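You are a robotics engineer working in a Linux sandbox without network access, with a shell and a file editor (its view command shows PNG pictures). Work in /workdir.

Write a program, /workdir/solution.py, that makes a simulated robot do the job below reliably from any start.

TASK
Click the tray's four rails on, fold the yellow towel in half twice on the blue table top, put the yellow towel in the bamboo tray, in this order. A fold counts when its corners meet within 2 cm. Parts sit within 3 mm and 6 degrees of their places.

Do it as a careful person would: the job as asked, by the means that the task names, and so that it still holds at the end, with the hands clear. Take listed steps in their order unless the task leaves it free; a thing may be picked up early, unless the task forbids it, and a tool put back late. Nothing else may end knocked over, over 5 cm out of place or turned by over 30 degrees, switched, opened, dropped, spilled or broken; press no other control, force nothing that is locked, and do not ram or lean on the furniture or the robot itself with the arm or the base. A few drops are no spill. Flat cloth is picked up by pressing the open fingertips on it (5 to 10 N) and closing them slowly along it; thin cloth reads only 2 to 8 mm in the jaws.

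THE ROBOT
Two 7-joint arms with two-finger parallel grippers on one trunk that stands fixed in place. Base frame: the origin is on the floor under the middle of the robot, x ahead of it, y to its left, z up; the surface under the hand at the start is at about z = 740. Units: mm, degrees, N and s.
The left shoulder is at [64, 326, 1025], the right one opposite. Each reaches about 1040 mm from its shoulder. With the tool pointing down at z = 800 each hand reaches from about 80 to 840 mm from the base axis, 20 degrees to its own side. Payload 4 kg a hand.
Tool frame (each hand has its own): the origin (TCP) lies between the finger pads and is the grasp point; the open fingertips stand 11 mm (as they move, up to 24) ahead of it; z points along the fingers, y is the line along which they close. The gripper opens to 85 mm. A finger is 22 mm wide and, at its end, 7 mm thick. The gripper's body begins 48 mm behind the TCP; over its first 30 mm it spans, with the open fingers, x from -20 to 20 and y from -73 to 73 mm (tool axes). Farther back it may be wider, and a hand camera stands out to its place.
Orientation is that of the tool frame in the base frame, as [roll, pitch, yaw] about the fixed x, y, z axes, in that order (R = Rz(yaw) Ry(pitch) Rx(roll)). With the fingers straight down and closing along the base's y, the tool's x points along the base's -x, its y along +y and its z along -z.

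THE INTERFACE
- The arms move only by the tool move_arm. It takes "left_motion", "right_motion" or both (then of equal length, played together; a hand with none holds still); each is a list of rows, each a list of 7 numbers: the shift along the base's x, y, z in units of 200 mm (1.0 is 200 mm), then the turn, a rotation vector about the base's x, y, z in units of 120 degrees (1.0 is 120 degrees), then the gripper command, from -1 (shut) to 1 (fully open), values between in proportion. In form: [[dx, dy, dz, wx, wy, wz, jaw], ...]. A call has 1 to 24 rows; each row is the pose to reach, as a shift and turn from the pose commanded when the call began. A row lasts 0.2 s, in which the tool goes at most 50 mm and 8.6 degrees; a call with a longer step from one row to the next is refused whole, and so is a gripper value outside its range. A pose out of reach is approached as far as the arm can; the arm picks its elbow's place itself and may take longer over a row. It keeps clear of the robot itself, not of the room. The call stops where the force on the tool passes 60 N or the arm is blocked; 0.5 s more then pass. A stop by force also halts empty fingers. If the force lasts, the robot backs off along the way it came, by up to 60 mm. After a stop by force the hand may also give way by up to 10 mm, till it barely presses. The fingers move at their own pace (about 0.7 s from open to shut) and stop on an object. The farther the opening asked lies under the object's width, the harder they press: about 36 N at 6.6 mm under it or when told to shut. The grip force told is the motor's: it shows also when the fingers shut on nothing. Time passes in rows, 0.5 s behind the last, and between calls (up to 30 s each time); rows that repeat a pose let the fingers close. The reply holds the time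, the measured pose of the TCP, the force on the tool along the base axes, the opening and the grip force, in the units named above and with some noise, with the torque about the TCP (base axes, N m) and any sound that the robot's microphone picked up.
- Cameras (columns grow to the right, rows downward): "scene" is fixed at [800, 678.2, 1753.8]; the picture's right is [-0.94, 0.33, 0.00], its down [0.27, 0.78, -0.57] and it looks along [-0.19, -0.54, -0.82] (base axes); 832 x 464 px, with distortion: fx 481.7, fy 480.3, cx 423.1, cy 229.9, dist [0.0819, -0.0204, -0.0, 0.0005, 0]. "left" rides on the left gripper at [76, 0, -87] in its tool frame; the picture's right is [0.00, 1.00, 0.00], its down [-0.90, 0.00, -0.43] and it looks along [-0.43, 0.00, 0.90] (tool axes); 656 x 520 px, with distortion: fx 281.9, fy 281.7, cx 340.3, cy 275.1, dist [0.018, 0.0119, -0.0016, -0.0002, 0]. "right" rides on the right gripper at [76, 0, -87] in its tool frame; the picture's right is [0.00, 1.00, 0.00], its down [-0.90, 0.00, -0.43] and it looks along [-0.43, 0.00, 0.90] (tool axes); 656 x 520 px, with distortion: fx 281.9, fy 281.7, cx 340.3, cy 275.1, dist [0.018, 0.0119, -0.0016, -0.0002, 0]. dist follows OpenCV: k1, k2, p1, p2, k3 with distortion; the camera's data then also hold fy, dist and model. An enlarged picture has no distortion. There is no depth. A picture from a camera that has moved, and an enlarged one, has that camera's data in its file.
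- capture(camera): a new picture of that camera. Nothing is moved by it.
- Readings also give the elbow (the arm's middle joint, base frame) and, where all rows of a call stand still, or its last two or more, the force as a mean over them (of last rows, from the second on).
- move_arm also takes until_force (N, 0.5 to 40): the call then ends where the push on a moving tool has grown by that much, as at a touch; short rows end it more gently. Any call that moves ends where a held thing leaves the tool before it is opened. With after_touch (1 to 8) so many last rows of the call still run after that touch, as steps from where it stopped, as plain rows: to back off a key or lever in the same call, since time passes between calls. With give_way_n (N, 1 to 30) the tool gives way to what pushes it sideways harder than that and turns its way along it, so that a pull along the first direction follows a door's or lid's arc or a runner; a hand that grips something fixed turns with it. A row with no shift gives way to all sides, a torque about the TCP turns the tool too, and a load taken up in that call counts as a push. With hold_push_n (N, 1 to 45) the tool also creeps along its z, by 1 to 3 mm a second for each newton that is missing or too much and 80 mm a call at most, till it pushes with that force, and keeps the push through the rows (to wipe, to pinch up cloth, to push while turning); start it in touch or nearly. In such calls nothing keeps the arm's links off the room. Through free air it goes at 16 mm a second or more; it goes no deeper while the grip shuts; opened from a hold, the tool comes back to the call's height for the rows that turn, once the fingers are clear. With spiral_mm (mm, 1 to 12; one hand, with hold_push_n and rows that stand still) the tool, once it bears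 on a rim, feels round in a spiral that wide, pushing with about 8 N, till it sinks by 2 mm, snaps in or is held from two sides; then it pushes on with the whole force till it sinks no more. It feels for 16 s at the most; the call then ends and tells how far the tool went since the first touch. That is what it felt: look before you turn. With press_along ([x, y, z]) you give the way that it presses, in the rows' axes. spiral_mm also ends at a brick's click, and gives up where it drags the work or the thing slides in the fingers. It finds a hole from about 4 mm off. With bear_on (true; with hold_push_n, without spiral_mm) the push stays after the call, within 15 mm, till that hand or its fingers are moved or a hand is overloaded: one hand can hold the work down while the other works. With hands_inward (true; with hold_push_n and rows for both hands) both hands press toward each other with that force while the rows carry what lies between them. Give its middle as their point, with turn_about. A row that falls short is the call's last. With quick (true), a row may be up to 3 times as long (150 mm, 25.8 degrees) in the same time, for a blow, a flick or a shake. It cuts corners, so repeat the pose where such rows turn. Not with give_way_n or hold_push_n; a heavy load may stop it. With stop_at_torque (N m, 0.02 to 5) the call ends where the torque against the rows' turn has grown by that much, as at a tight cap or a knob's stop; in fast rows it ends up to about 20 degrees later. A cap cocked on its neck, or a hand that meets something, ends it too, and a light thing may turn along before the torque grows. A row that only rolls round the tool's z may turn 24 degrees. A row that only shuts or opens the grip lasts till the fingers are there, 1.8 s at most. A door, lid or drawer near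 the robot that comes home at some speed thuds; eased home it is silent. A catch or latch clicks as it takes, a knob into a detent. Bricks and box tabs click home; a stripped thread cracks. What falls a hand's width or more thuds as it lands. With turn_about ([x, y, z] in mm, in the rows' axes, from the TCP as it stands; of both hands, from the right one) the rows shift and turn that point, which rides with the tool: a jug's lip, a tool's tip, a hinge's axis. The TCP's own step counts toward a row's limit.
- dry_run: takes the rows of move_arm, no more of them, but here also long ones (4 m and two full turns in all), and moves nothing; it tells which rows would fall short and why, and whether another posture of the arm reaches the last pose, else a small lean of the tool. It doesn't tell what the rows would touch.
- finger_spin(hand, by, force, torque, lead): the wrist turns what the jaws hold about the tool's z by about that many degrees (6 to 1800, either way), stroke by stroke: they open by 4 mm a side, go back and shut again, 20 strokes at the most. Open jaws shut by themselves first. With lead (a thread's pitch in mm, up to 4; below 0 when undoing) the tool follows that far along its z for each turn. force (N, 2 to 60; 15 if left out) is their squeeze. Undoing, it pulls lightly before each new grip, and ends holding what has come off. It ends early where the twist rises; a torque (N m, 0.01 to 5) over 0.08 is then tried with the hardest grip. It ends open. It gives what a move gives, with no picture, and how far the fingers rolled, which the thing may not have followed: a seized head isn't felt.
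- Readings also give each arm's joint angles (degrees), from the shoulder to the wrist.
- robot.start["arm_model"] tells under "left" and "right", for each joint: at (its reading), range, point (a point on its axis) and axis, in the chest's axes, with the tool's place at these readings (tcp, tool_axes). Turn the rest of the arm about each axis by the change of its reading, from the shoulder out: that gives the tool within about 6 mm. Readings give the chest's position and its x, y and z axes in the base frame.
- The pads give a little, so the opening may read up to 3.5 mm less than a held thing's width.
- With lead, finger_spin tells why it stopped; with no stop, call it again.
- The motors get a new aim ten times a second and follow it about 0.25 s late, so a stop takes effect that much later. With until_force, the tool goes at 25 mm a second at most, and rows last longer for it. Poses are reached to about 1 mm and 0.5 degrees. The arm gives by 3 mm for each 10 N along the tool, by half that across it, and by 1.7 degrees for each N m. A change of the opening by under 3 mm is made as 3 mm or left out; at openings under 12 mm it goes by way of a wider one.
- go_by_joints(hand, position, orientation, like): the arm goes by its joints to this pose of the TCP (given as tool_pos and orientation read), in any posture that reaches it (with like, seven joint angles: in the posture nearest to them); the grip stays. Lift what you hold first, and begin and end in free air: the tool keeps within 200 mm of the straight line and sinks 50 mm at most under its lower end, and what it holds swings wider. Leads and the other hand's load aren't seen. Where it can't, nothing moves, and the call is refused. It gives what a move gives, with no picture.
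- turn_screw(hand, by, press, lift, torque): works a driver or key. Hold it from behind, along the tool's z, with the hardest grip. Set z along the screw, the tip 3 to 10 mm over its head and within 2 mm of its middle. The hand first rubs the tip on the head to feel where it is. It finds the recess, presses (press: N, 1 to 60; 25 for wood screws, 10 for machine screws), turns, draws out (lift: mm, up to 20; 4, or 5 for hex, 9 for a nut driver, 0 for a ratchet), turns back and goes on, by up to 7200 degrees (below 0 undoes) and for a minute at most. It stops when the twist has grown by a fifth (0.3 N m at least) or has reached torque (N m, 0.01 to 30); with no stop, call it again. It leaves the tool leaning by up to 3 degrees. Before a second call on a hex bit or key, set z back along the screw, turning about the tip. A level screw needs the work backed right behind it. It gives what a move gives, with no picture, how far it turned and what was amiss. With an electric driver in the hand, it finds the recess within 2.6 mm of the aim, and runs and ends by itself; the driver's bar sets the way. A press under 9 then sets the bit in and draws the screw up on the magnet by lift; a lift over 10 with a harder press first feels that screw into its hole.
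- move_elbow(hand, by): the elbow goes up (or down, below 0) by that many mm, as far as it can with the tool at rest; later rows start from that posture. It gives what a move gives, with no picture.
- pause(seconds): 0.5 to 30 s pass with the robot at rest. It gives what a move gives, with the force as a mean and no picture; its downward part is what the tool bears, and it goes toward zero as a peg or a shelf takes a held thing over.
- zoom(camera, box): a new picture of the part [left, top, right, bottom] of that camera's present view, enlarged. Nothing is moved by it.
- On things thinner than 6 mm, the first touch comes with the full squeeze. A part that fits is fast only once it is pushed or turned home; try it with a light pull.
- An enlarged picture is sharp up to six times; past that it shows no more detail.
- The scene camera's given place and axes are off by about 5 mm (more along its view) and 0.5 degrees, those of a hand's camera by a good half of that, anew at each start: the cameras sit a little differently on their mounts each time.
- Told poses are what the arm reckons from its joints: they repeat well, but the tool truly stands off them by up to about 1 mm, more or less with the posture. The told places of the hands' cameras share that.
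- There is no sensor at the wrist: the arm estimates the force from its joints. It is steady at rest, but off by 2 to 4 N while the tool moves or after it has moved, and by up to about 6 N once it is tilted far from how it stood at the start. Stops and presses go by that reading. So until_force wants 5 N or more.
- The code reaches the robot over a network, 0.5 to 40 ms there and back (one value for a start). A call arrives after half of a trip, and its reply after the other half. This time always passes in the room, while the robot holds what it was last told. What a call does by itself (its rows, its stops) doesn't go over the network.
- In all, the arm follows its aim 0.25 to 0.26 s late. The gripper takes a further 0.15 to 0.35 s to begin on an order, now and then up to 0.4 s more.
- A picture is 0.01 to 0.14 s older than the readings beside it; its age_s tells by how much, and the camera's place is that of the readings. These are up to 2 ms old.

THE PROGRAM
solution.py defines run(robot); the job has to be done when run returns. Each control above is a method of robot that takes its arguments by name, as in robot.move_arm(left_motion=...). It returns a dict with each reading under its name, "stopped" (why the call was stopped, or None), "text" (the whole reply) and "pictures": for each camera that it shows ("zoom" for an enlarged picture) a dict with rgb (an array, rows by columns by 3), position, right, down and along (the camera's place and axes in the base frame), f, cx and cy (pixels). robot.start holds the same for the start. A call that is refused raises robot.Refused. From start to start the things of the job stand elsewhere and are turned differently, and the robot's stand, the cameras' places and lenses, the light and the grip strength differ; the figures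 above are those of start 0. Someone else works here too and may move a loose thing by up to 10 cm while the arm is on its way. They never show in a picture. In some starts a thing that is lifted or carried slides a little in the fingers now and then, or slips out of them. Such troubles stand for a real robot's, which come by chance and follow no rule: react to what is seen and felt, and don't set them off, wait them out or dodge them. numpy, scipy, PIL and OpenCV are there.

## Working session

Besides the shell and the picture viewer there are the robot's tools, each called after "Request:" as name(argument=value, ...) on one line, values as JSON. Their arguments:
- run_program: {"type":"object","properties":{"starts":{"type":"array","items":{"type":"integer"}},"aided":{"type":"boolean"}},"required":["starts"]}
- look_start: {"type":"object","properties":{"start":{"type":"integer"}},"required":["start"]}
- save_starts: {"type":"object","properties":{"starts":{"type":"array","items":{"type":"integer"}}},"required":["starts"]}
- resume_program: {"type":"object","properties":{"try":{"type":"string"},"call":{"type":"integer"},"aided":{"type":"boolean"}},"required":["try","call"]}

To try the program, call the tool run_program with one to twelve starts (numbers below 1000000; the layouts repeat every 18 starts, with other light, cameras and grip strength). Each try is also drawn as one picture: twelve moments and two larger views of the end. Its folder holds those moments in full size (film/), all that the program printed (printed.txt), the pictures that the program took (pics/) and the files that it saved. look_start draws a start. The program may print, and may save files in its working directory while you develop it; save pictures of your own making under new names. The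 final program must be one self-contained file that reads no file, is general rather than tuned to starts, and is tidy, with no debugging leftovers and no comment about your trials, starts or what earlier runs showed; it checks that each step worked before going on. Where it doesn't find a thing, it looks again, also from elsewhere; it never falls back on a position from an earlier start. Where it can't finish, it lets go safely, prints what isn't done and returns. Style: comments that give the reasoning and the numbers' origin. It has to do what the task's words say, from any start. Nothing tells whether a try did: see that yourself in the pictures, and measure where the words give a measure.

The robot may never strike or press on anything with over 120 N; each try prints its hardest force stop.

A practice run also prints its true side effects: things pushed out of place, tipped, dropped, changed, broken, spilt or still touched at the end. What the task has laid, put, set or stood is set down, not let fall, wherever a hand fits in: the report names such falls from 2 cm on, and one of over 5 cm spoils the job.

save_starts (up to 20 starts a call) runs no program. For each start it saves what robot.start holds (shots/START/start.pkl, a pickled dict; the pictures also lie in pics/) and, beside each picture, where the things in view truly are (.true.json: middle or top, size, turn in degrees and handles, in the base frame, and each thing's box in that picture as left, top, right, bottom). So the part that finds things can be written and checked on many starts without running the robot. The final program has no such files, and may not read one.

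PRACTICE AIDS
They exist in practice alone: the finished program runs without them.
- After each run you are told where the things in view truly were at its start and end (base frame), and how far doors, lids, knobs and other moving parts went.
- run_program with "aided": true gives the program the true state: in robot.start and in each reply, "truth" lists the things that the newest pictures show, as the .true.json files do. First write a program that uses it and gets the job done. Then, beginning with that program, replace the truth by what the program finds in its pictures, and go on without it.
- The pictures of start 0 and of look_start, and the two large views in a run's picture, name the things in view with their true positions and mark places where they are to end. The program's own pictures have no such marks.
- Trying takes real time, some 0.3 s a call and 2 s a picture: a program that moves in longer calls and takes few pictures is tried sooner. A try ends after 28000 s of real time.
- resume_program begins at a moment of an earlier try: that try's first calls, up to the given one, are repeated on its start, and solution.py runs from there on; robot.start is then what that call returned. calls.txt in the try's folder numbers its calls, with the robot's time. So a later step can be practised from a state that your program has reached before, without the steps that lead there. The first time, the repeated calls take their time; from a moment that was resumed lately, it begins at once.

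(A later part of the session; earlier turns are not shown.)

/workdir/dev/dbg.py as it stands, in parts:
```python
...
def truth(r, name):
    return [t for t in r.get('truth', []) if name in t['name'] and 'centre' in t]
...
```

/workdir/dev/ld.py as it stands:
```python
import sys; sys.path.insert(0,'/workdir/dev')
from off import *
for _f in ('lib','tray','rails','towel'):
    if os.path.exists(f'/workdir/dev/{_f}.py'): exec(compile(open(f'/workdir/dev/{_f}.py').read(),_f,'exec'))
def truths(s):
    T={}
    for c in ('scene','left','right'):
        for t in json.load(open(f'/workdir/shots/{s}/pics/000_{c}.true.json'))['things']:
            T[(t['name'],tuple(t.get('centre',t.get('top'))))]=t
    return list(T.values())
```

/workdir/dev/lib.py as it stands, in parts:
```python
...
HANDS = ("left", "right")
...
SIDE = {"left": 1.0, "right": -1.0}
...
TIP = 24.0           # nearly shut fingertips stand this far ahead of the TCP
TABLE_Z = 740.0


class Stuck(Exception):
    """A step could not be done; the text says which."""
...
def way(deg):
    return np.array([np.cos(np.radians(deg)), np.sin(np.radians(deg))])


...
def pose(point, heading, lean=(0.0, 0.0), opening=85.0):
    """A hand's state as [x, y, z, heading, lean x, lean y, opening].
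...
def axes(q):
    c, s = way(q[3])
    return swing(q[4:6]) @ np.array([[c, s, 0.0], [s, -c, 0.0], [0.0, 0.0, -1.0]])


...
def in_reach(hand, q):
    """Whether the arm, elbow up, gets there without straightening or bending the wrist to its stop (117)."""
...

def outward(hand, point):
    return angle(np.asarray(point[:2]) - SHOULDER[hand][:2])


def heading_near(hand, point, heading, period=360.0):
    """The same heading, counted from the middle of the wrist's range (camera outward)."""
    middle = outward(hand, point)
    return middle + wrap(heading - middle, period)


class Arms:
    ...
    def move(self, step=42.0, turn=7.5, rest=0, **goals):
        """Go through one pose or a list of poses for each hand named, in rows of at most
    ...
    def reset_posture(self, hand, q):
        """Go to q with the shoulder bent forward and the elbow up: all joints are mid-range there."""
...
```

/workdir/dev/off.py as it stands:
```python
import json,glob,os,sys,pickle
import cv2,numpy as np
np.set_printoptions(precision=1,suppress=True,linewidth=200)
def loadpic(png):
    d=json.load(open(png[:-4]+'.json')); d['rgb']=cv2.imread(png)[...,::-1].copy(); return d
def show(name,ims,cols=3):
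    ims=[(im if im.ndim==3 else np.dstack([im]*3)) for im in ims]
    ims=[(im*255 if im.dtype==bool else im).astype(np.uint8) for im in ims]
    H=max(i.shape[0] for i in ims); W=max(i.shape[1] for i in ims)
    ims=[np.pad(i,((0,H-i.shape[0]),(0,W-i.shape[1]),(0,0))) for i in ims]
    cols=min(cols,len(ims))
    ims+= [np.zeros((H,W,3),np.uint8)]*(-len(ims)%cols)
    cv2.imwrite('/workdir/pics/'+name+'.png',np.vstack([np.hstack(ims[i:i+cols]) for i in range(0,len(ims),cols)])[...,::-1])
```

View /workdir/pics/m.png

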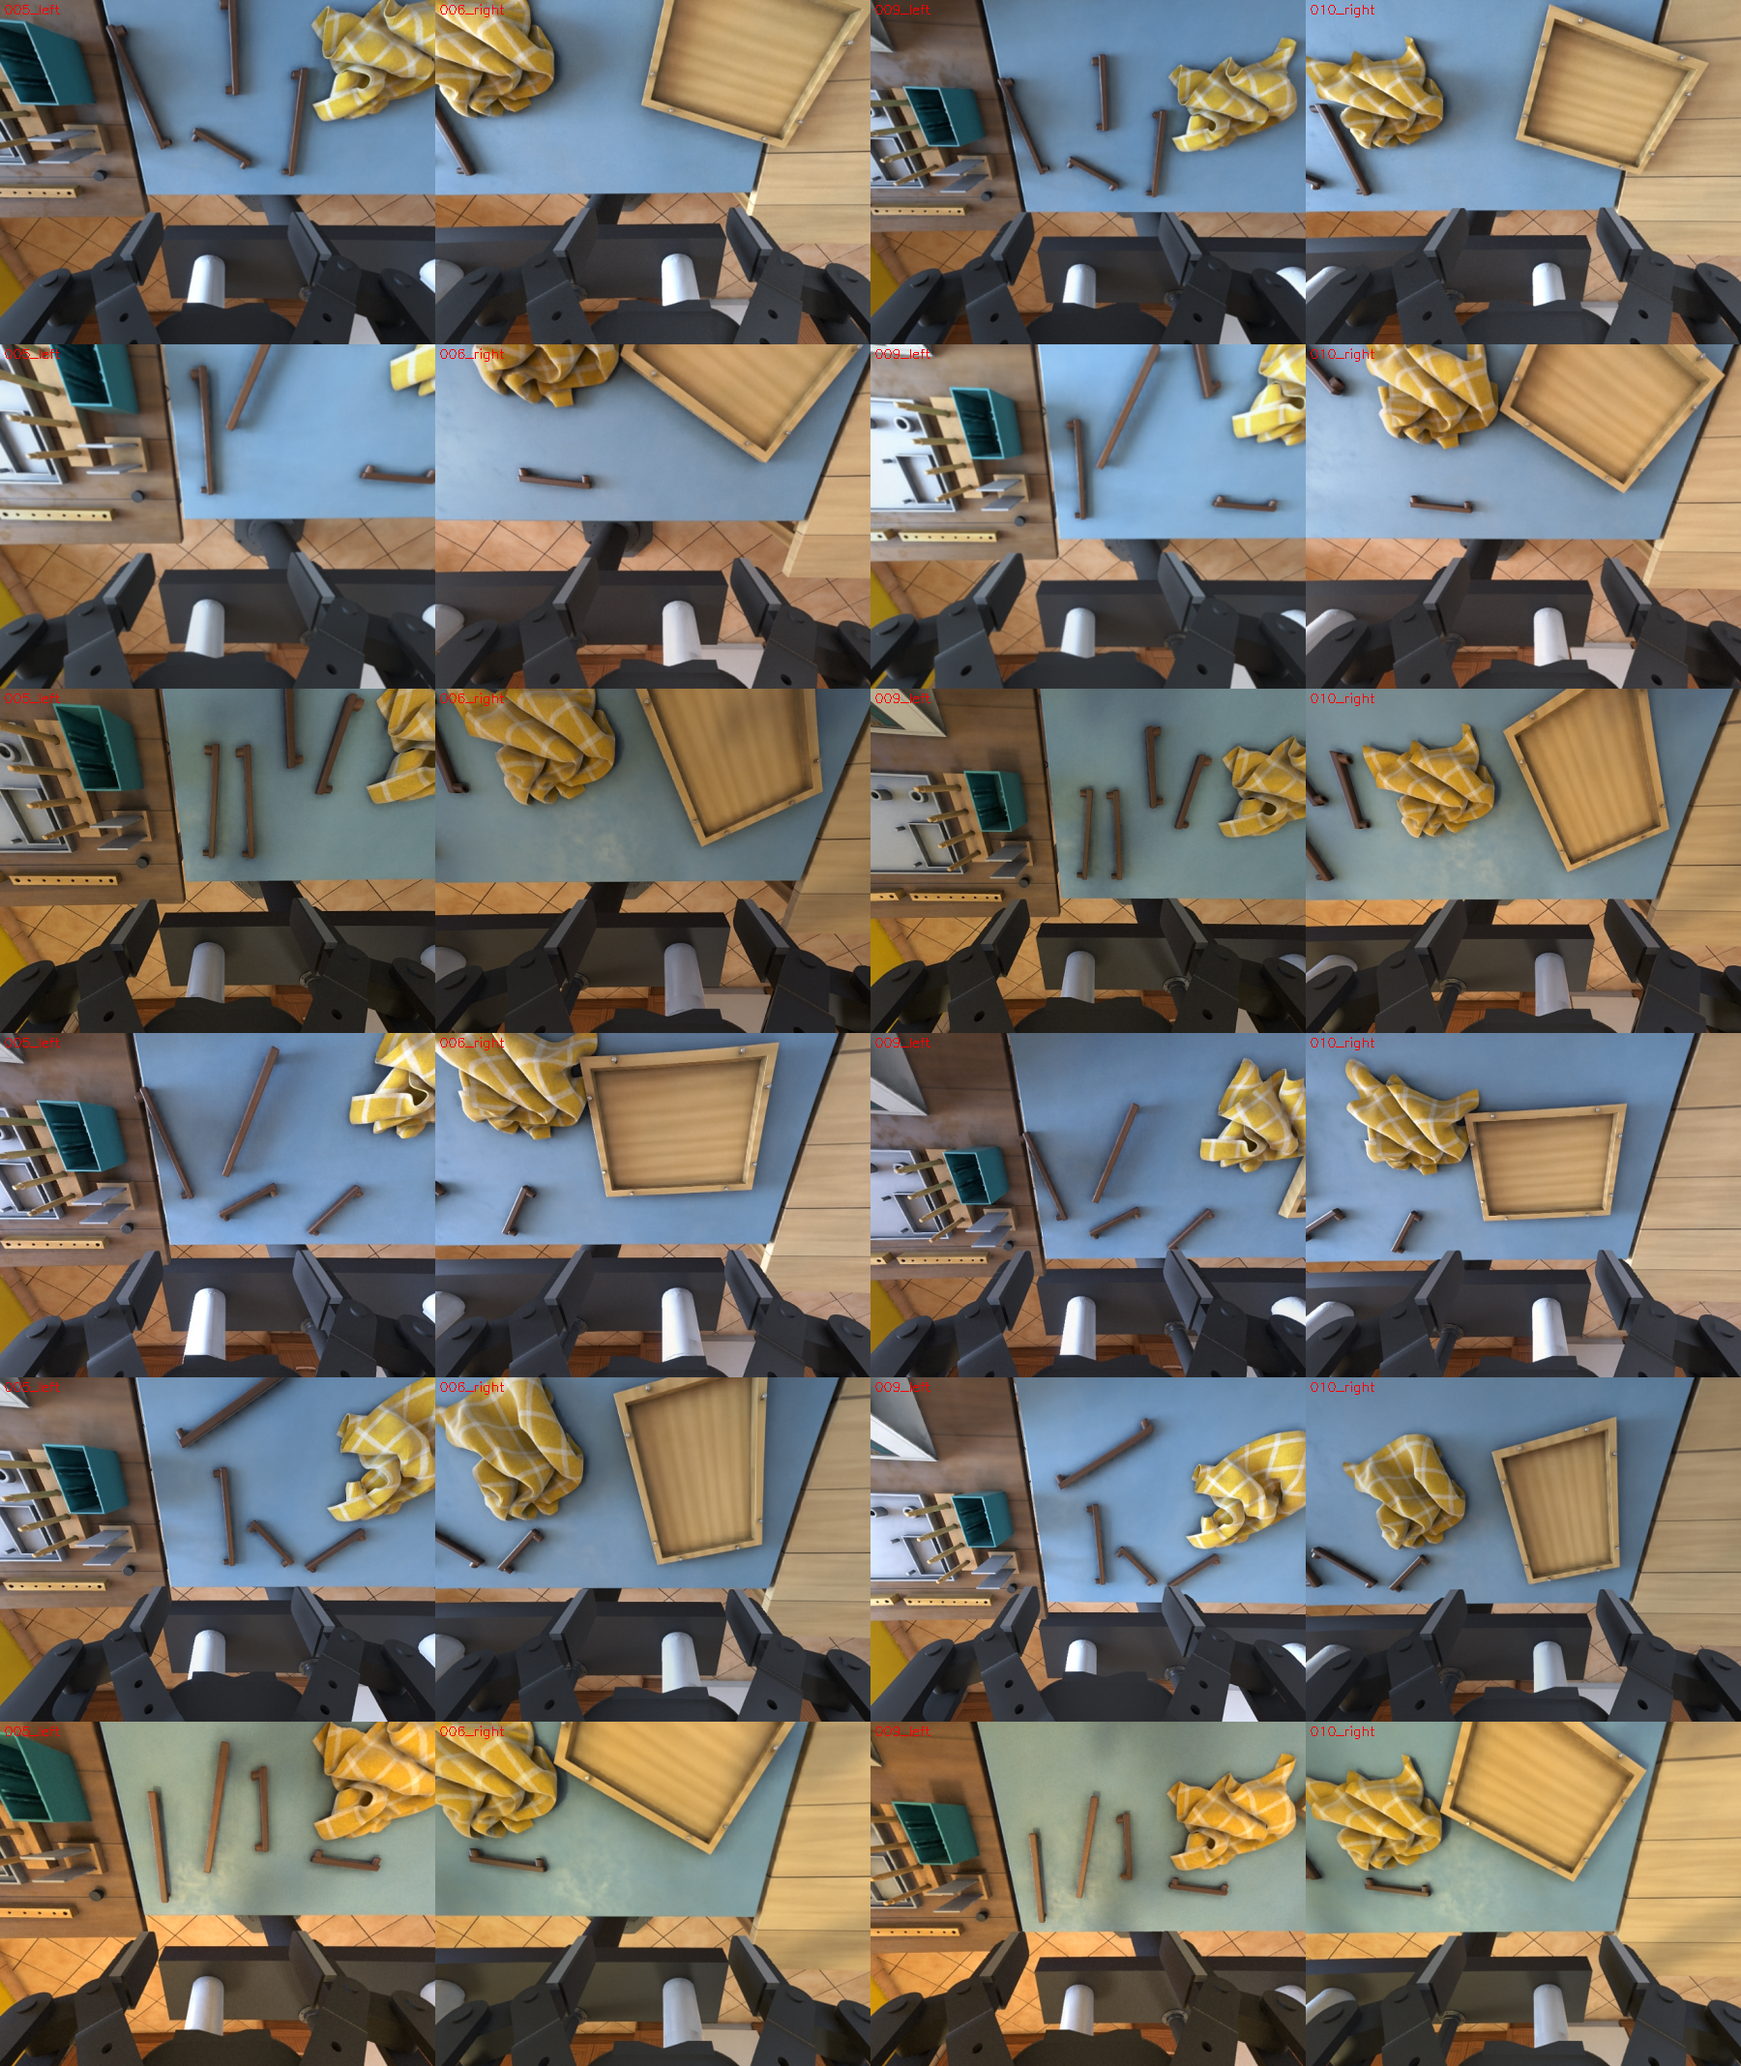

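```bash
cd /workdir && python3 - <<'E'
s=open('dev/lib.py').read()
s=s.replace('''def outward(hand, point):''','''def viewing(hand, point, heading, distance):
    """The pose that has point in the middle of what the hand's camera sees past the open fingers."""
    for lean in range(0, 60, 2):
        q = pose(point, heading, lean * way(outward(hand, point)))
        q[:3] -= axes(q) @ (CAMERA + distance * GAZE)
        if in_reach(hand, q):
            break
    return q


def outward(hand, point):''')
s=s.replace('''TABLE_Z = 740.0
''','''TABLE_Z = 740.0
CAMERA = np.array([76.0, 0.0, -87.0])       # a hand camera's place in the tool frame
GAZE = np.array([-0.125, 0.0, 0.992])       # halfway between the picture's top and the fingertips
''')
open('dev/lib.py','w').write(s)
E
cat > dev/e19.py <<'E'
def run(robot):
    A = Arms(robot); D={}
    def cap(h,tag):
        r=robot.capture(camera=h); D[tag]=dict(pic=r['pictures'][h],truth=r['truth'],q=A.q[h].copy()); return r
    for h in HANDS: A.reset_posture(h,viewing(h,[560,280*SIDE[h],740],0,580))
    R={}
    for h in HANDS:
        r=cap(h,'survey_'+h)
        for t in truth(r,'tray rail')+truth(r,'bamboo'): R[tuple(t['centre'])]=t
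    for i,t in enumerate(R.values()):
        c=np.array(t['centre'])
        if 'bamboo' in t['name']:
            A.move(right=viewing('right',c,0,430)); cap('right','tray_top')
            for k,hd in enumerate((120,0,-120)):
                A.move(right=viewing('right',c,outward('right',c)+hd,300)); cap('right',f'tray_{k}')
            A.move(right=pose([400,-400,1050],0))
        else:
            hd=heading_near('left',c,t['yaw']+(90 if 'long' in t['name'] else 0),180)
            A.move(left=viewing('left',c+[5,-7,0],hd+3,290)); cap('left',f'rail_{i}'); D[f'rail_{i}']['t']=t
    _pickle.dump(D,open('data.pkl','wb'))
E
cat dev/lib.py dev/tray.py dev/dbg.py dev/ex.py dev/e19.py > solution.py
```

```text
(no output)
```

Request:
run_program(starts=[22,25,26,27,28,29,30,31,32,33,34,35], aided=true)

```text
start 22: the program ran to its end; ended at 42 s after 21 calls; force stops 0; side effects: none; picture: runs/024_start22/film.png
truly, at the start (base frame, mm): bamboo tray middle [512.0, -312.0, 758.0], turned 3.0 degrees; long tray rail middle [482.0, 395.0, 747.0], turned 107.0 degrees; long tray rail middle [533.0, 244.0, 753.0], turned -112.0 degrees; short tray rail middle [371.0, 232.0, 747.0], turned 120.0 degrees; short tray rail middle [347.0, 37.0, 747.0], turned 144.0 degrees; yellow towel middle [583.0, -52.0, 760.0], its own corners [[569.0, 58.0, 741.0], [505.0, -73.0, 746.0], [659.0, -181.0, 741.0], [694.0, 24.0, 748.0]], 21% lying open; bamboo tray top [512.0, -312.0, 748.0], turned -177.0 degrees; cutlery divider middle [411.0, 510.0, 795.0], turned -90.0 degrees; cutlery holder middle [508.0, 510.0, 784.0], turned -90.0 degrees; cutlery divider middle [375.0, 510.0, 795.0], turned -90.0 degrees; divider packing middle [393.0, 510.0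, 752.0], turned -90.0 degrees; drain bung middle [313.0, 510.0, 751.0], turned -90.0 degrees; glass prong middle [485.0, 595.0, 801.0], turned -90.0 degrees; glass prong middle [441.0, 595.0, 801.0], turned -90.0 degrees; glass prong middle [529.0, 595.0, 801.0], turned -90.0 degrees; glass prong middle [397.0, 595.0, 801.0], turned -90.0 degrees
truly, at the end (base frame, mm): bamboo tray middle [512.0, -312.0, 758.0], turned 3.0 degrees; long tray rail middle [482.0, 395.0, 747.0], turned 107.0 degrees; long tray rail middle [533.0, 244.0, 753.0], turned -112.0 degrees; short tray rail middle [371.0, 232.0, 747.0], turned 120.0 degrees; short tray rail middle [347.0, 37.0, 747.0], turned 144.0 degrees; yellow towel middle [583.0, -52.0, 760.0], its own corners [[569.0, 58.0, 741.0], [505.0, -73.0, 746.0], [659.0, -181.0, 741.0], [694.0, 24.0, 748.0]], 21% lying open; blue table top top [571.0, -65.0, 740.0], turned 90.0 degrees; bamboo tray top [512.0, -312.0, 748.0], turned -177.0 degrees

start 25: the program ran to its end; ended at 44 s after 21 calls; force stops 0; side effects: none; picture: runs/024_start25/film.png
truly, at the start (base frame, mm): bamboo tray middle [660.0, -311.0, 758.0], turned 83.0 degrees; long tray rail middle [576.0, 399.0, 747.0], turned 109.0 degrees; long tray rail middle [623.0, 314.0, 753.0], turned -92.0 degrees; short tray rail middle [718.0, 141.0, 747.0], turned -23.0 degrees; short tray rail middle [431.0, 84.0, 747.0], turned -107.0 degrees; yellow towel middle [619.0, -41.0, 760.0], its own corners [[558.0, 59.0, 741.0], [555.0, -84.0, 741.0], [733.0, -103.0, 741.0], [679.0, 87.0, 741.0]], 22% lying open; blue table top top [671.0, -65.0, 740.0], turned 90.0 degrees; bamboo tray top [660.0, -311.0, 748.0], turned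 -97.0 degrees; cutlery divider middle [475.0, 510.0, 795.0], turned -90.0 degrees; cutlery divider middle [511.0, 510.0, 795.0], turned -90.0 degrees; divider packing middle [493.0, 510.0, 752.0], turned -90.0 degrees; cutlery holder middle [608.0, 510.0, 784.0], turned -90.0 degrees; drain bung middle [413.0, 510.0, 751.0], turned -90.0 degrees; glass prong middle [497.0, 595.0, 801.0], turned -90.0 degrees; glass prong middle [541.0, 595.0, 801.0], turned -90.0 degrees; glass prong middle [585.0, 595.0, 801.0], turned -90.0 degrees
truly, at the end (base frame, mm): bamboo tray middle [660.0, -311.0, 758.0], turned 83.0 degrees; long tray rail middle [576.0, 399.0, 747.0], turned 109.0 degrees; long tray rail middle [623.0, 314.0, 753.0], turned -92.0 degrees; short tray rail middle [718.0, 141.0, 747.0], turned -23.0 degrees; short tray rail middle [431.0, 84.0, 747.0], turned -107.0 degrees; yellow towel middle [619.0, -41.0, 760.0], its own corners [[558.0, 59.0, 741.0], [555.0, -84.0, 741.0], [733.0, -103.0, 741.0], [679.0, 87.0, 741.0]], 22% lying open; blue table top top [671.0, -65.0, 740.0], turned 90.0 degrees; bamboo tray top [660.0, -311.0, 748.0], turned -97.0 degrees; cutlery divider middle [475.0, 510.0, 795.0], turned -90.0 degrees; cutlery divider middle [511.0, 510.0, 795.0], turned -90.0 degrees; drain bung middle [413.0, 510.0, 751.0], turned -90.0 degrees; divider packing middle [493.0, 510.0, 752.0], turned -90.0 degrees

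start 26: the program ran to its end; ended at 44 s after 22 calls; force stops 0; side effects: none; picture: runs/024_start26/film.png
truly, at the start (base frame, mm): bamboo tray middle [572.0, -396.0, 758.0], turned -126.0 degrees; long tray rail middle [524.0, 323.0, 753.0], turned -92.0 degrees; long tray rail middle [477.0, 240.0, 753.0], turned -66.0 degrees; short tray rail middle [619.0, 120.0, 747.0], turned 33.0 degrees; short tray rail middle [432.0, 80.0, 747.0], turned -118.0 degrees; yellow towel middle [569.0, -91.0, 760.0], its own corners [[508.0, 9.0, 741.0], [505.0, -134.0, 741.0], [683.0, -153.0, 741.0], [629.0, 37.0, 741.0]], 22% lying open; blue table top top [621.0, -115.0, 740.0], turned 90.0 degrees; bamboo tray top [572.0, -396.0, 748.0], turned 54.0 degrees; cutlery divider middle [461.0, 460.0, 795.0], turned -90.0 degrees; cutlery divider middle [425.0, 460.0, 795.0], turned -90.0 degrees; cutlery holder middle [558.0, 460.0, 784.0], turned -90.0 degrees; divider packing middle [443.0, 460.0, 752.0], turned -90.0 degrees; drain bung middle [363.0, 460.0, 751.0], turned -90.0 degrees; glass prong middle [535.0, 545.0, 801.0], turned -90.0 degrees; glass prong middle [491.0, 545.0, 801.0], turned -90.0 degrees; glass prong middle [579.0, 545.0, 801.0], turned -90.0 degrees
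truly, at the end (base frame, mm): bamboo tray middle [572.0, -396.0, 758.0], turned -126.0 degrees; long tray rail middle [524.0, 323.0, 753.0], turned -92.0 degrees; long tray rail middle [477.0, 240.0, 753.0], turned -66.0 degrees; short tray rail middle [619.0, 120.0, 747.0], turned 33.0 degrees; short tray rail middle [432.0, 80.0, 747.0], turned -118.0 degrees; yellow towel middle [569.0, -91.0, 760.0], its own corners [[508.0, 9.0, 741.0], [505.0, -134.0, 741.0], [683.0, -153.0, 741.0], [629.0, 37.0, 741.0]], 22% lying open; blue table top top [621.0, -115.0, 740.0], turned 90.0 degrees; bamboo tray top [572.0, -396.0, 748.0], turned 54.0 degrees; cutlery divider middle [461.0, 460.0, 795.0], turned -90.0 degrees; cutlery divider middle [425.0, 460.0, 795.0], turned -90.0 degrees; divider packing middle [443.0, 460.0, 752.0], turned -90.0 degrees; cutlery holder middle [558.0, 460.0, 784.0], turned -90.0 degrees

start 27: the program ran to its end; ended at 44 s after 21 calls; force stops 0; side effects: none; picture: runs/024_start27/film.png
truly, at the start (base frame, mm): bamboo tray middle [502.0, -352.0, 758.0], turned 10.0 degrees; long tray rail middle [504.0, 406.0, 747.0], turned 133.0 degrees; long tray rail middle [407.0, 265.0, 753.0], turned -82.0 degrees; short tray rail middle [534.0, 175.0, 747.0], turned -145.0 degrees; short tray rail middle [322.0, 39.0, 747.0], turned 93.0 degrees; yellow towel middle [519.0, -41.0, 760.0], its own corners [[458.0, 59.0, 741.0], [455.0, -84.0, 741.0], [633.0, -103.0, 741.0], [579.0, 87.0, 741.0]], 22% lying open; blue table top top [570.0, -65.0, 740.0], turned 90.0 degrees; bamboo tray top [502.0, -352.0, 748.0], turned -170.0 degrees; cutlery holder middle [508.0, 510.0, 784.0], turned -90.0 degrees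; cutlery divider middle [411.0, 510.0, 795.0], turned -90.0 degrees; cutlery divider middle [375.0, 510.0, 795.0], turned -90.0 degrees; divider packing middle [393.0, 510.0, 752.0], turned -90.0 degrees; drain bung middle [313.0, 510.0, 751.0], turned -90.0 degrees; glass prong middle [485.0, 595.0, 801.0], turned -90.0 degrees; glass prong middle [529.0, 595.0, 801.0], turned -90.0 degrees
truly, at the end (base frame, mm): bamboo tray middle [502.0, -352.0, 758.0], turned 10.0 degrees; long tray rail middle [504.0, 406.0, 747.0], turned 133.0 degrees; long tray rail middle [407.0, 265.0, 753.0], turned -82.0 degrees; short tray rail middle [534.0, 175.0, 747.0], turned -145.0 degrees; short tray rail middle [322.0, 39.0, 747.0], turned 93.0 degrees; yellow towel middle [519.0, -41.0, 760.0], its own corners [[458.0, 59.0, 741.0], [455.0, -84.0, 741.0], [633.0, -103.0, 741.0], [579.0, 87.0, 741.0]], 22% lying open; blue table top top [570.0, -65.0, 740.0], turned 90.0 degrees; bamboo tray top [502.0, -352.0, 748.0], turned -170.0 degrees

start 28: the program ran to its end; ended at 44 s after 21 calls; force stops 0; side effects: none; picture: runs/024_start28/film.png
truly, at the start (base frame, mm): bamboo tray middle [428.0, -419.0, 758.0], turned 112.0 degrees; long tray rail middle [351.0, 402.0, 747.0], turned 72.0 degrees; long tray rail middle [606.0, 278.0, 747.0], turned -16.0 degrees; short tray rail middle [321.0, 299.0, 753.0], turned 19.0 degrees; short tray rail middle [368.0, 159.0, 747.0], turned -171.0 degrees; yellow towel middle [517.0, 4.0, 760.0], its own corners [[454.0, 113.0, 741.0], [449.0, -36.0, 741.0], [605.0, -86.0, 741.0], [612.0, 114.0, 741.0]], 23% lying open; blue table top top [520.0, -15.0, 740.0], turned 90.0 degrees; bamboo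 tray top [428.0, -419.0, 748.0], turned -68.0 degrees; cutlery holder middle [458.0, 560.0, 784.0], turned -90.0 degrees; cutlery divider middle [325.0, 560.0, 795.0], turned -90.0 degrees
truly, at the end (base frame, mm): bamboo tray middle [428.0, -419.0, 758.0], turned 112.0 degrees; long tray rail middle [351.0, 402.0, 747.0], turned 72.0 degrees; long tray rail middle [606.0, 278.0, 747.0], turned -16.0 degrees; short tray rail middle [321.0, 299.0, 753.0], turned 19.0 degrees; short tray rail middle [368.0, 159.0, 747.0], turned -171.0 degrees; yellow towel middle [517.0, 4.0, 760.0], its own corners [[454.0, 113.0, 741.0], [449.0, -36.0, 741.0], [605.0, -86.0, 741.0], [612.0, 114.0, 741.0]], 23% lying open; blue table top top [520.0, -15.0, 740.0], turned 90.0 degrees; bamboo tray top [428.0, -419.0, 748.0], turned -68.0 degrees; cutlery divider middle [325.0, 560.0, 795.0], turned -90.0 degrees; cutlery divider middle [361.0, 560.0, 795.0], turned -90.0 degrees

start 29: the program ran to its end; ended at 44 s after 21 calls; force stops 0; side effects: none; picture: runs/024_start29/film.png
truly, at the start (base frame, mm): bamboo tray middle [520.0, -415.0, 758.0], turned -2.0 degrees; long tray rail middle [541.0, 249.0, 747.0], turned -80.0 degrees; long tray rail middle [360.0, 151.0, 747.0], turned 20.0 degrees; short tray rail middle [346.0, -116.0, 747.0], turned 114.0 degrees; short tray rail middle [521.0, 133.0, 747.0], turned -135.0 degrees; yellow towel middle [561.0, -128.0, 758.0], its own corners [[501.0, -35.0, 741.0], [494.0, -181.0, 744.0], [658.0, -221.0, 742.0], [645.0, -12.0, 746.0]], 22% lying open; blue table top top [571.0, -165.0, 740.0], turned 90.0 degrees; bamboo tray top [520.0, -415.0, 748.0], turned 178.0 degrees; cutlery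 divider middle [375.0, 410.0, 795.0], turned -90.0 degrees; cutlery divider middle [411.0, 410.0, 795.0], turned -90.0 degrees
truly, at the end (base frame, mm): bamboo tray middle [520.0, -415.0, 758.0], turned -2.0 degrees; long tray rail middle [541.0, 249.0, 747.0], turned -80.0 degrees; long tray rail middle [360.0, 151.0, 747.0], turned 20.0 degrees; short tray rail middle [346.0, -116.0, 747.0], turned 114.0 degrees; short tray rail middle [521.0, 133.0, 747.0], turned -135.0 degrees; yellow towel middle [561.0, -128.0, 758.0], its own corners [[501.0, -35.0, 741.0], [494.0, -181.0, 744.0], [658.0, -221.0, 742.0], [645.0, -12.0, 746.0]], 22% lying open; blue table top top [571.0, -165.0, 740.0], turned 90.0 degrees; bamboo tray top [520.0, -415.0, 748.0], turned 178.0 degrees; cutlery holder middle [508.0, 410.0, 784.0], turned -90.0 degrees; cutlery divider middle [411.0, 410.0, 795.0], turned -90.0 degrees; cutlery divider middle [375.0, 410.0, 795.0], turned -90.0 degrees; divider packing middle [393.0, 410.0, 752.0], turned -90.0 degrees; drain bung middle [313.0, 410.0, 751.0], turned -90.0 degrees; glass prong middle [485.0, 495.0, 801.0], turned -90.0 degrees; glass prong middle [529.0, 495.0, 801.0], turned -90.0 degrees; glass prong middle [441.0, 495.0, 801.0], turned -90.0 degrees

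start 30: the program ran to its end; ended at 42 s after 21 calls; force stops 0; side effects: none; picture: runs/024_start30/film.png
truly, at the start (base frame, mm): bamboo tray middle [557.0, -399.0, 758.0], turned 103.0 degrees; long tray rail middle [626.0, 284.0, 753.0], turned -67.0 degrees; long tray rail middle [563.0, 366.0, 747.0], turned 90.0 degrees; short tray rail middle [606.0, 68.0, 747.0], turned -179.0 degrees; short tray rail middle [468.0, 121.0, 747.0], turned -110.0 degrees; yellow towel middle [626.0, -103.0, 759.0], its own corners [[580.0, 7.0, 741.0], [550.0, -140.0, 741.0], [728.0, -201.0, 741.0], [721.0, -1.0, 741.0]], 22% lying open; blue table top top [621.0, -115.0, 740.0], turned 90.0 degrees; bamboo tray top [557.0, -399.0, 748.0], turned -77.0 degrees; cutlery divider middle [461.0, 460.0, 795.0], turned -90.0 degrees; cutlery divider middle [425.0, 460.0, 795.0], turned -90.0 degrees
truly, at the end (base frame, mm): bamboo tray middle [557.0, -399.0, 758.0], turned 103.0 degrees; long tray rail middle [626.0, 284.0, 753.0], turned -67.0 degrees; long tray rail middle [563.0, 366.0, 747.0], turned 90.0 degrees; short tray rail middle [606.0, 68.0, 747.0], turned -179.0 degrees; short tray rail middle [468.0, 121.0, 747.0], turned -110.0 degrees; yellow towel middle [626.0, -103.0, 759.0], its own corners [[580.0, 7.0, 741.0], [550.0, -140.0, 741.0], [728.0, -201.0, 741.0], [721.0, -1.0, 741.0]], 22% lying open; bamboo tray top [557.0, -399.0, 748.0], turned -77.0 degrees; cutlery divider middle [461.0, 460.0, 795.0], turned -90.0 degrees; cutlery divider middle [425.0, 460.0, 795.0], turned -90.0 degrees; cutlery holder middle [558.0, 460.0, 784.0], turned -90.0 degrees; divider packing middle [443.0, 460.0, 752.0], turned -90.0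 degrees; drain bung middle [363.0, 460.0, 751.0], turned -90.0 degrees; glass prong middle [491.0, 545.0, 801.0], turned -90.0 degrees; glass prong middle [447.0, 545.0, 801.0], turned -90.0 degrees; glass prong middle [535.0, 545.0, 801.0], turned -90.0 degrees; glass prong middle [579.0, 545.0, 801.0], turned -90.0 degrees

start 31: the program ran to its end; ended at 41 s after 21 calls; force stops 0; side effects: none; picture: runs/024_start31/film.png
truly, at the start (base frame, mm): bamboo tray middle [532.0, -330.0, 758.0], turned -119.0 degrees; long tray rail middle [451.0, 317.0, 753.0], turned -79.0 degrees; long tray rail middle [489.0, 421.0, 747.0], turned -76.0 degrees; short tray rail middle [467.0, 174.0, 747.0], turned -77.0 degrees; short tray rail middle [358.0, 92.0, 747.0], turned -113.0 degrees; yellow towel middle [519.0, -41.0, 760.0], its own corners [[458.0, 59.0, 741.0], [455.0, -84.0, 741.0], [633.0, -103.0, 741.0], [579.0, 87.0, 741.0]], 22% lying open; blue table top top [571.0, -65.0, 740.0], turned 90.0 degrees; bamboo tray top [532.0, -330.0, 748.0], turned 61.0 degrees; cutlery divider middle [411.0, 510.0, 795.0], turned -90.0 degrees; cutlery holder middle [508.0, 510.0, 784.0], turned -90.0 degrees; cutlery divider middle [375.0, 510.0, 795.0], turned -90.0 degrees; divider packing middle [393.0, 510.0, 752.0], turned -90.0 degrees; glass prong middle [485.0, 595.0, 801.0], turned -90.0 degrees; glass prong middle [529.0, 595.0, 801.0], turned -90.0 degrees; glass prong middle [441.0, 595.0, 801.0], turned -90.0 degrees; drain bung middle [313.0, 510.0, 751.0], turned -90.0 degrees
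truly, at the end (base frame, mm): bamboo tray middle [532.0, -330.0, 758.0], turned -119.0 degrees; long tray rail middle [451.0, 317.0, 753.0], turned -79.0 degrees; long tray rail middle [489.0, 421.0, 747.0], turned -76.0 degrees; short tray rail middle [467.0, 174.0, 747.0], turned -77.0 degrees; short tray rail middle [358.0, 92.0, 747.0], turned -113.0 degrees; yellow towel middle [519.0, -41.0, 760.0], its own corners [[458.0, 59.0, 741.0], [455.0, -84.0, 741.0], [633.0, -103.0, 741.0], [579.0, 87.0, 741.0]], 22% lying open; blue table top top [571.0, -65.0, 740.0], turned 90.0 degrees; bamboo tray top [532.0, -330.0, 748.0], turned 61.0 degrees; cutlery divider middle [375.0, 510.0, 795.0], turned -90.0 degrees; cutlery divider middle [411.0, 510.0, 795.0], turned -90.0 degrees; divider packing middle [393.0, 510.0, 752.0], turned -90.0 degrees; drain bung middle [313.0, 510.0, 751.0], turned -90.0 degrees; cutlery holder middle [508.0, 510.0, 784.0], turned -90.0 degrees

start 32: the program ran to its end; ended at 40 s after 21 calls; force stops 0; side effects: none; picture: runs/024_start32/film.png
truly, at the start (base frame, mm): bamboo tray middle [529.0, -338.0, 758.0], turned 18.0 degrees; long tray rail middle [498.0, 481.0, 747.0], turned -86.0 degrees; long tray rail middle [644.0, 414.0, 747.0], turned -94.0 degrees; short tray rail middle [606.0, 290.0, 747.0], turned 129.0 degrees; short tray rail middle [439.0, 240.0, 747.0], turned -58.0 degrees; yellow towel middle [669.0, 74.0, 759.0], its own corners [[587.0, 170.0, 741.0], [620.0, 22.0, 741.0], [789.0, 18.0, 745.0], [742.0, 176.0, 761.0]], 22% lying open; blue table top top [670.0, 35.0, 740.0], turned 90.0 degrees; bamboo tray top [529.0, -338.0, 748.0], turned -162.0 degrees; cutlery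 divider middle [475.0, 610.0, 795.0], turned -90.0 degrees; cutlery divider middle [511.0, 610.0, 795.0], turned -90.0 degrees; divider packing middle [493.0, 610.0, 752.0], turned -90.0 degrees; drain bung middle [413.0, 610.0, 751.0], turned -90.0 degrees; cutlery holder middle [608.0, 610.0, 784.0], turned -90.0 degrees
truly, at the end (base frame, mm): bamboo tray middle [529.0, -338.0, 758.0], turned 18.0 degrees; long tray rail middle [498.0, 481.0, 747.0], turned -86.0 degrees; long tray rail middle [644.0, 414.0, 747.0], turned -94.0 degrees; short tray rail middle [606.0, 290.0, 747.0], turned 129.0 degrees; short tray rail middle [439.0, 240.0, 747.0], turned -58.0 degrees; yellow towel middle [669.0, 74.0, 759.0], its own corners [[587.0, 170.0, 741.0], [620.0, 22.0, 741.0], [789.0, 18.0, 745.0], [742.0, 176.0, 761.0]], 22% lying open; blue table top top [670.0, 35.0, 740.0], turned 90.0 degrees; bamboo tray top [529.0, -338.0, 748.0], turned -162.0 degrees; cutlery divider middle [475.0, 610.0, 795.0], turned -90.0 degrees; cutlery divider middle [511.0, 610.0, 795.0], turned -90.0 degrees; drain bung middle [413.0, 610.0, 751.0], turned -90.0 degrees; divider packing middle [493.0, 610.0, 752.0], turned -90.0 degrees; cutlery holder middle [608.0, 610.0, 784.0], turned -90.0 degrees

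start 33: the program ran to its end; ended at 45 s after 22 calls; force stops 0; side effects: none; picture: runs/024_start33/film.png
truly, at the start (base frame, mm): bamboo tray middle [524.0, -246.0, 758.0], turned 92.0 degrees; long tray rail middle [506.0, 391.0, 747.0], turned -102.0 degrees; long tray rail middle [583.0, 234.0, 747.0], turned -113.0 degrees; short tray rail middle [299.0, 360.0, 747.0], turned -133.0 degrees; short tray rail middle [310.0, 123.0, 747.0], turned 54.0 degrees; yellow towel middle [469.0, 9.0, 760.0], its own corners [[408.0, 109.0, 741.0], [405.0, -34.0, 741.0], [583.0, -53.0, 741.0], [529.0, 137.0, 741.0]], 22% lying open; blue table top top [521.0, -15.0, 740.0], turned 90.0 degrees; bamboo tray top [524.0, -246.0, 748.0], turned -88.0 degrees; cutlery holder middle [458.0, 560.0, 784.0], turned -90.0 degrees; cutlery divider middle [361.0, 560.0, 795.0], turned -90.0 degrees
truly, at the end (base frame, mm): bamboo tray middle [524.0, -246.0, 758.0], turned 92.0 degrees; long tray rail middle [506.0, 391.0, 747.0], turned -102.0 degrees; long tray rail middle [583.0, 234.0, 747.0], turned -113.0 degrees; short tray rail middle [299.0, 360.0, 747.0], turned -133.0 degrees; short tray rail middle [310.0, 123.0, 747.0], turned 54.0 degrees; yellow towel middle [469.0, 9.0, 760.0], its own corners [[408.0, 109.0, 741.0], [405.0, -34.0, 741.0], [583.0, -53.0, 741.0], [529.0, 137.0, 741.0]], 22% lying open; blue table top top [521.0, -15.0, 740.0], turned 90.0 degrees; bamboo tray top [524.0, -246.0, 748.0], turned -88.0 degrees; cutlery divider middle [361.0, 560.0, 795.0], turned -90.0 degrees

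start 34: the program ran to its end; ended at 41 s after 21 calls; force stops 0; side effects: none; picture: runs/024_start34/film.png
truly, at the start (base frame, mm): bamboo tray middle [559.0, -289.0, 758.0], turned -170.0 degrees; long tray rail middle [568.0, 462.0, 747.0], turned 51.0 degrees; long tray rail middle [594.0, 332.0, 747.0], turned -82.0 degrees; short tray rail middle [625.0, 254.0, 747.0], turned -175.0 degrees; short tray rail middle [521.0, 112.0, 747.0], turned -116.0 degrees; yellow towel middle [729.0, -12.0, 759.0], its own corners [[663.0, 98.0, 741.0], [650.0, -60.0, 741.0], [835.0, -84.0, 744.0], [811.0, 103.0, 741.0]], 25% lying open; bamboo tray top [559.0, -289.0, 748.0], turned 10.0 degrees; cutlery divider middle [525.0, 560.0, 795.0], turned -90.0 degrees; cutlery divider middle [561.0, 560.0, 795.0], turned -90.0 degrees; drain bung middle [463.0, 560.0, 751.0], turned -90.0 degrees; divider packing middle [543.0, 560.0, 752.0], turned -90.0 degrees
truly, at the end (base frame, mm): bamboo tray middle [559.0, -289.0, 758.0], turned -170.0 degrees; long tray rail middle [568.0, 462.0, 747.0], turned 51.0 degrees; long tray rail middle [594.0, 332.0, 747.0], turned -82.0 degrees; short tray rail middle [625.0, 254.0, 747.0], turned -175.0 degrees; short tray rail middle [521.0, 112.0, 747.0], turned -116.0 degrees; yellow towel middle [729.0, -12.0, 759.0], its own corners [[663.0, 98.0, 741.0], [650.0, -60.0, 741.0], [835.0, -84.0, 744.0], [811.0, 103.0, 741.0]], 25% lying open; blue table top top [721.0, -15.0, 740.0], turned 90.0 degrees; bamboo tray top [559.0, -289.0, 748.0], turned 10.0 degrees

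start 35: the program ran to its end; ended at 42 s after 21 calls; force stops 0; side effects: none; picture: runs/024_start35/film.png
truly, at the start (base frame, mm): bamboo tray middle [598.0, -316.0, 758.0], turned 92.0 degrees; long tray rail middle [381.0, 124.0, 747.0], turned 102.0 degrees; long tray rail middle [365.0, 356.0, 747.0], turned -120.0 degrees; short tray rail middle [432.0, 240.0, 753.0], turned -1.0 degrees; short tray rail middle [639.0, 174.0, 747.0], turned -108.0 degrees; yellow towel middle [519.0, -41.0, 760.0], its own corners [[458.0, 59.0, 741.0], [455.0, -84.0, 741.0], [633.0, -103.0, 741.0], [579.0, 87.0, 741.0]], 22% lying open; blue table top top [571.0, -65.0, 740.0], turned 90.0 degrees; bamboo tray top [598.0, -316.0, 748.0], turned -88.0 degrees; cutlery divider middle [411.0, 510.0, 795.0], turned -90.0 degrees; cutlery holder middle [508.0, 510.0, 784.0], turned -90.0 degrees; cutlery divider middle [375.0, 510.0, 795.0], turned -90.0 degrees; divider packing middle [393.0, 510.0, 752.0], turned -90.0 degrees; drain bung middle [313.0, 510.0, 751.0], turned -90.0 degrees; glass prong middle [485.0, 595.0, 801.0], turned -90.0 degrees; glass prong middle [529.0, 595.0, 801.0], turned -90.0 degrees; glass prong middle [441.0, 595.0, 801.0], turned -90.0 degrees
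truly, at the end (base frame, mm): bamboo tray middle [598.0, -316.0, 758.0], turned 92.0 degrees; long tray rail middle [381.0, 124.0, 747.0], turned 102.0 degrees; long tray rail middle [365.0, 356.0, 747.0], turned -120.0 degrees; short tray rail middle [432.0, 240.0, 753.0], turned -1.0 degrees; short tray rail middle [639.0, 174.0, 747.0], turned -108.0 degrees; yellow towel middle [519.0, -41.0, 760.0], its own corners [[458.0, 59.0, 741.0], [455.0, -84.0, 741.0], [633.0, -103.0, 741.0], [579.0, 87.0, 741.0]], 22% lying open; blue table top top [571.0, -65.0, 740.0], turned 90.0 degrees; bamboo tray top [598.0, -316.0, 748.0], turned -88.0 degrees; cutlery holder middle [508.0, 510.0, 784.0], turned -90.0 degrees
```

```bash
cd /workdir && cat > dev/d24.py <<'E'
exec(open('/workdir/dev/ld.py').read())
DS={int(f.split('start')[1].split('/')[0]):pickle.load(open(f,'rb')) for f in sorted(glob.glob('/workdir/runs/024_*/data.pkl'))}
E
python3 - <<'E'
exec(open('/workdir/dev/d24.py').read())
ims=[]
for s,D in DS.items():
    for k in D:
        if k.startswith('rail'): ims.append(D[k]['pic']['rgb'][40:340,270:410])
show('m',ims,12)
show('m2',[cv2.resize(D[k]['pic']['rgb'][:380],None,fx=.7,fy=.7,interpolation=cv2.INTER_AREA) for s,D in DS.items() for k in ('survey_left','survey_right')],4)
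E
```

```text
(no output)
```

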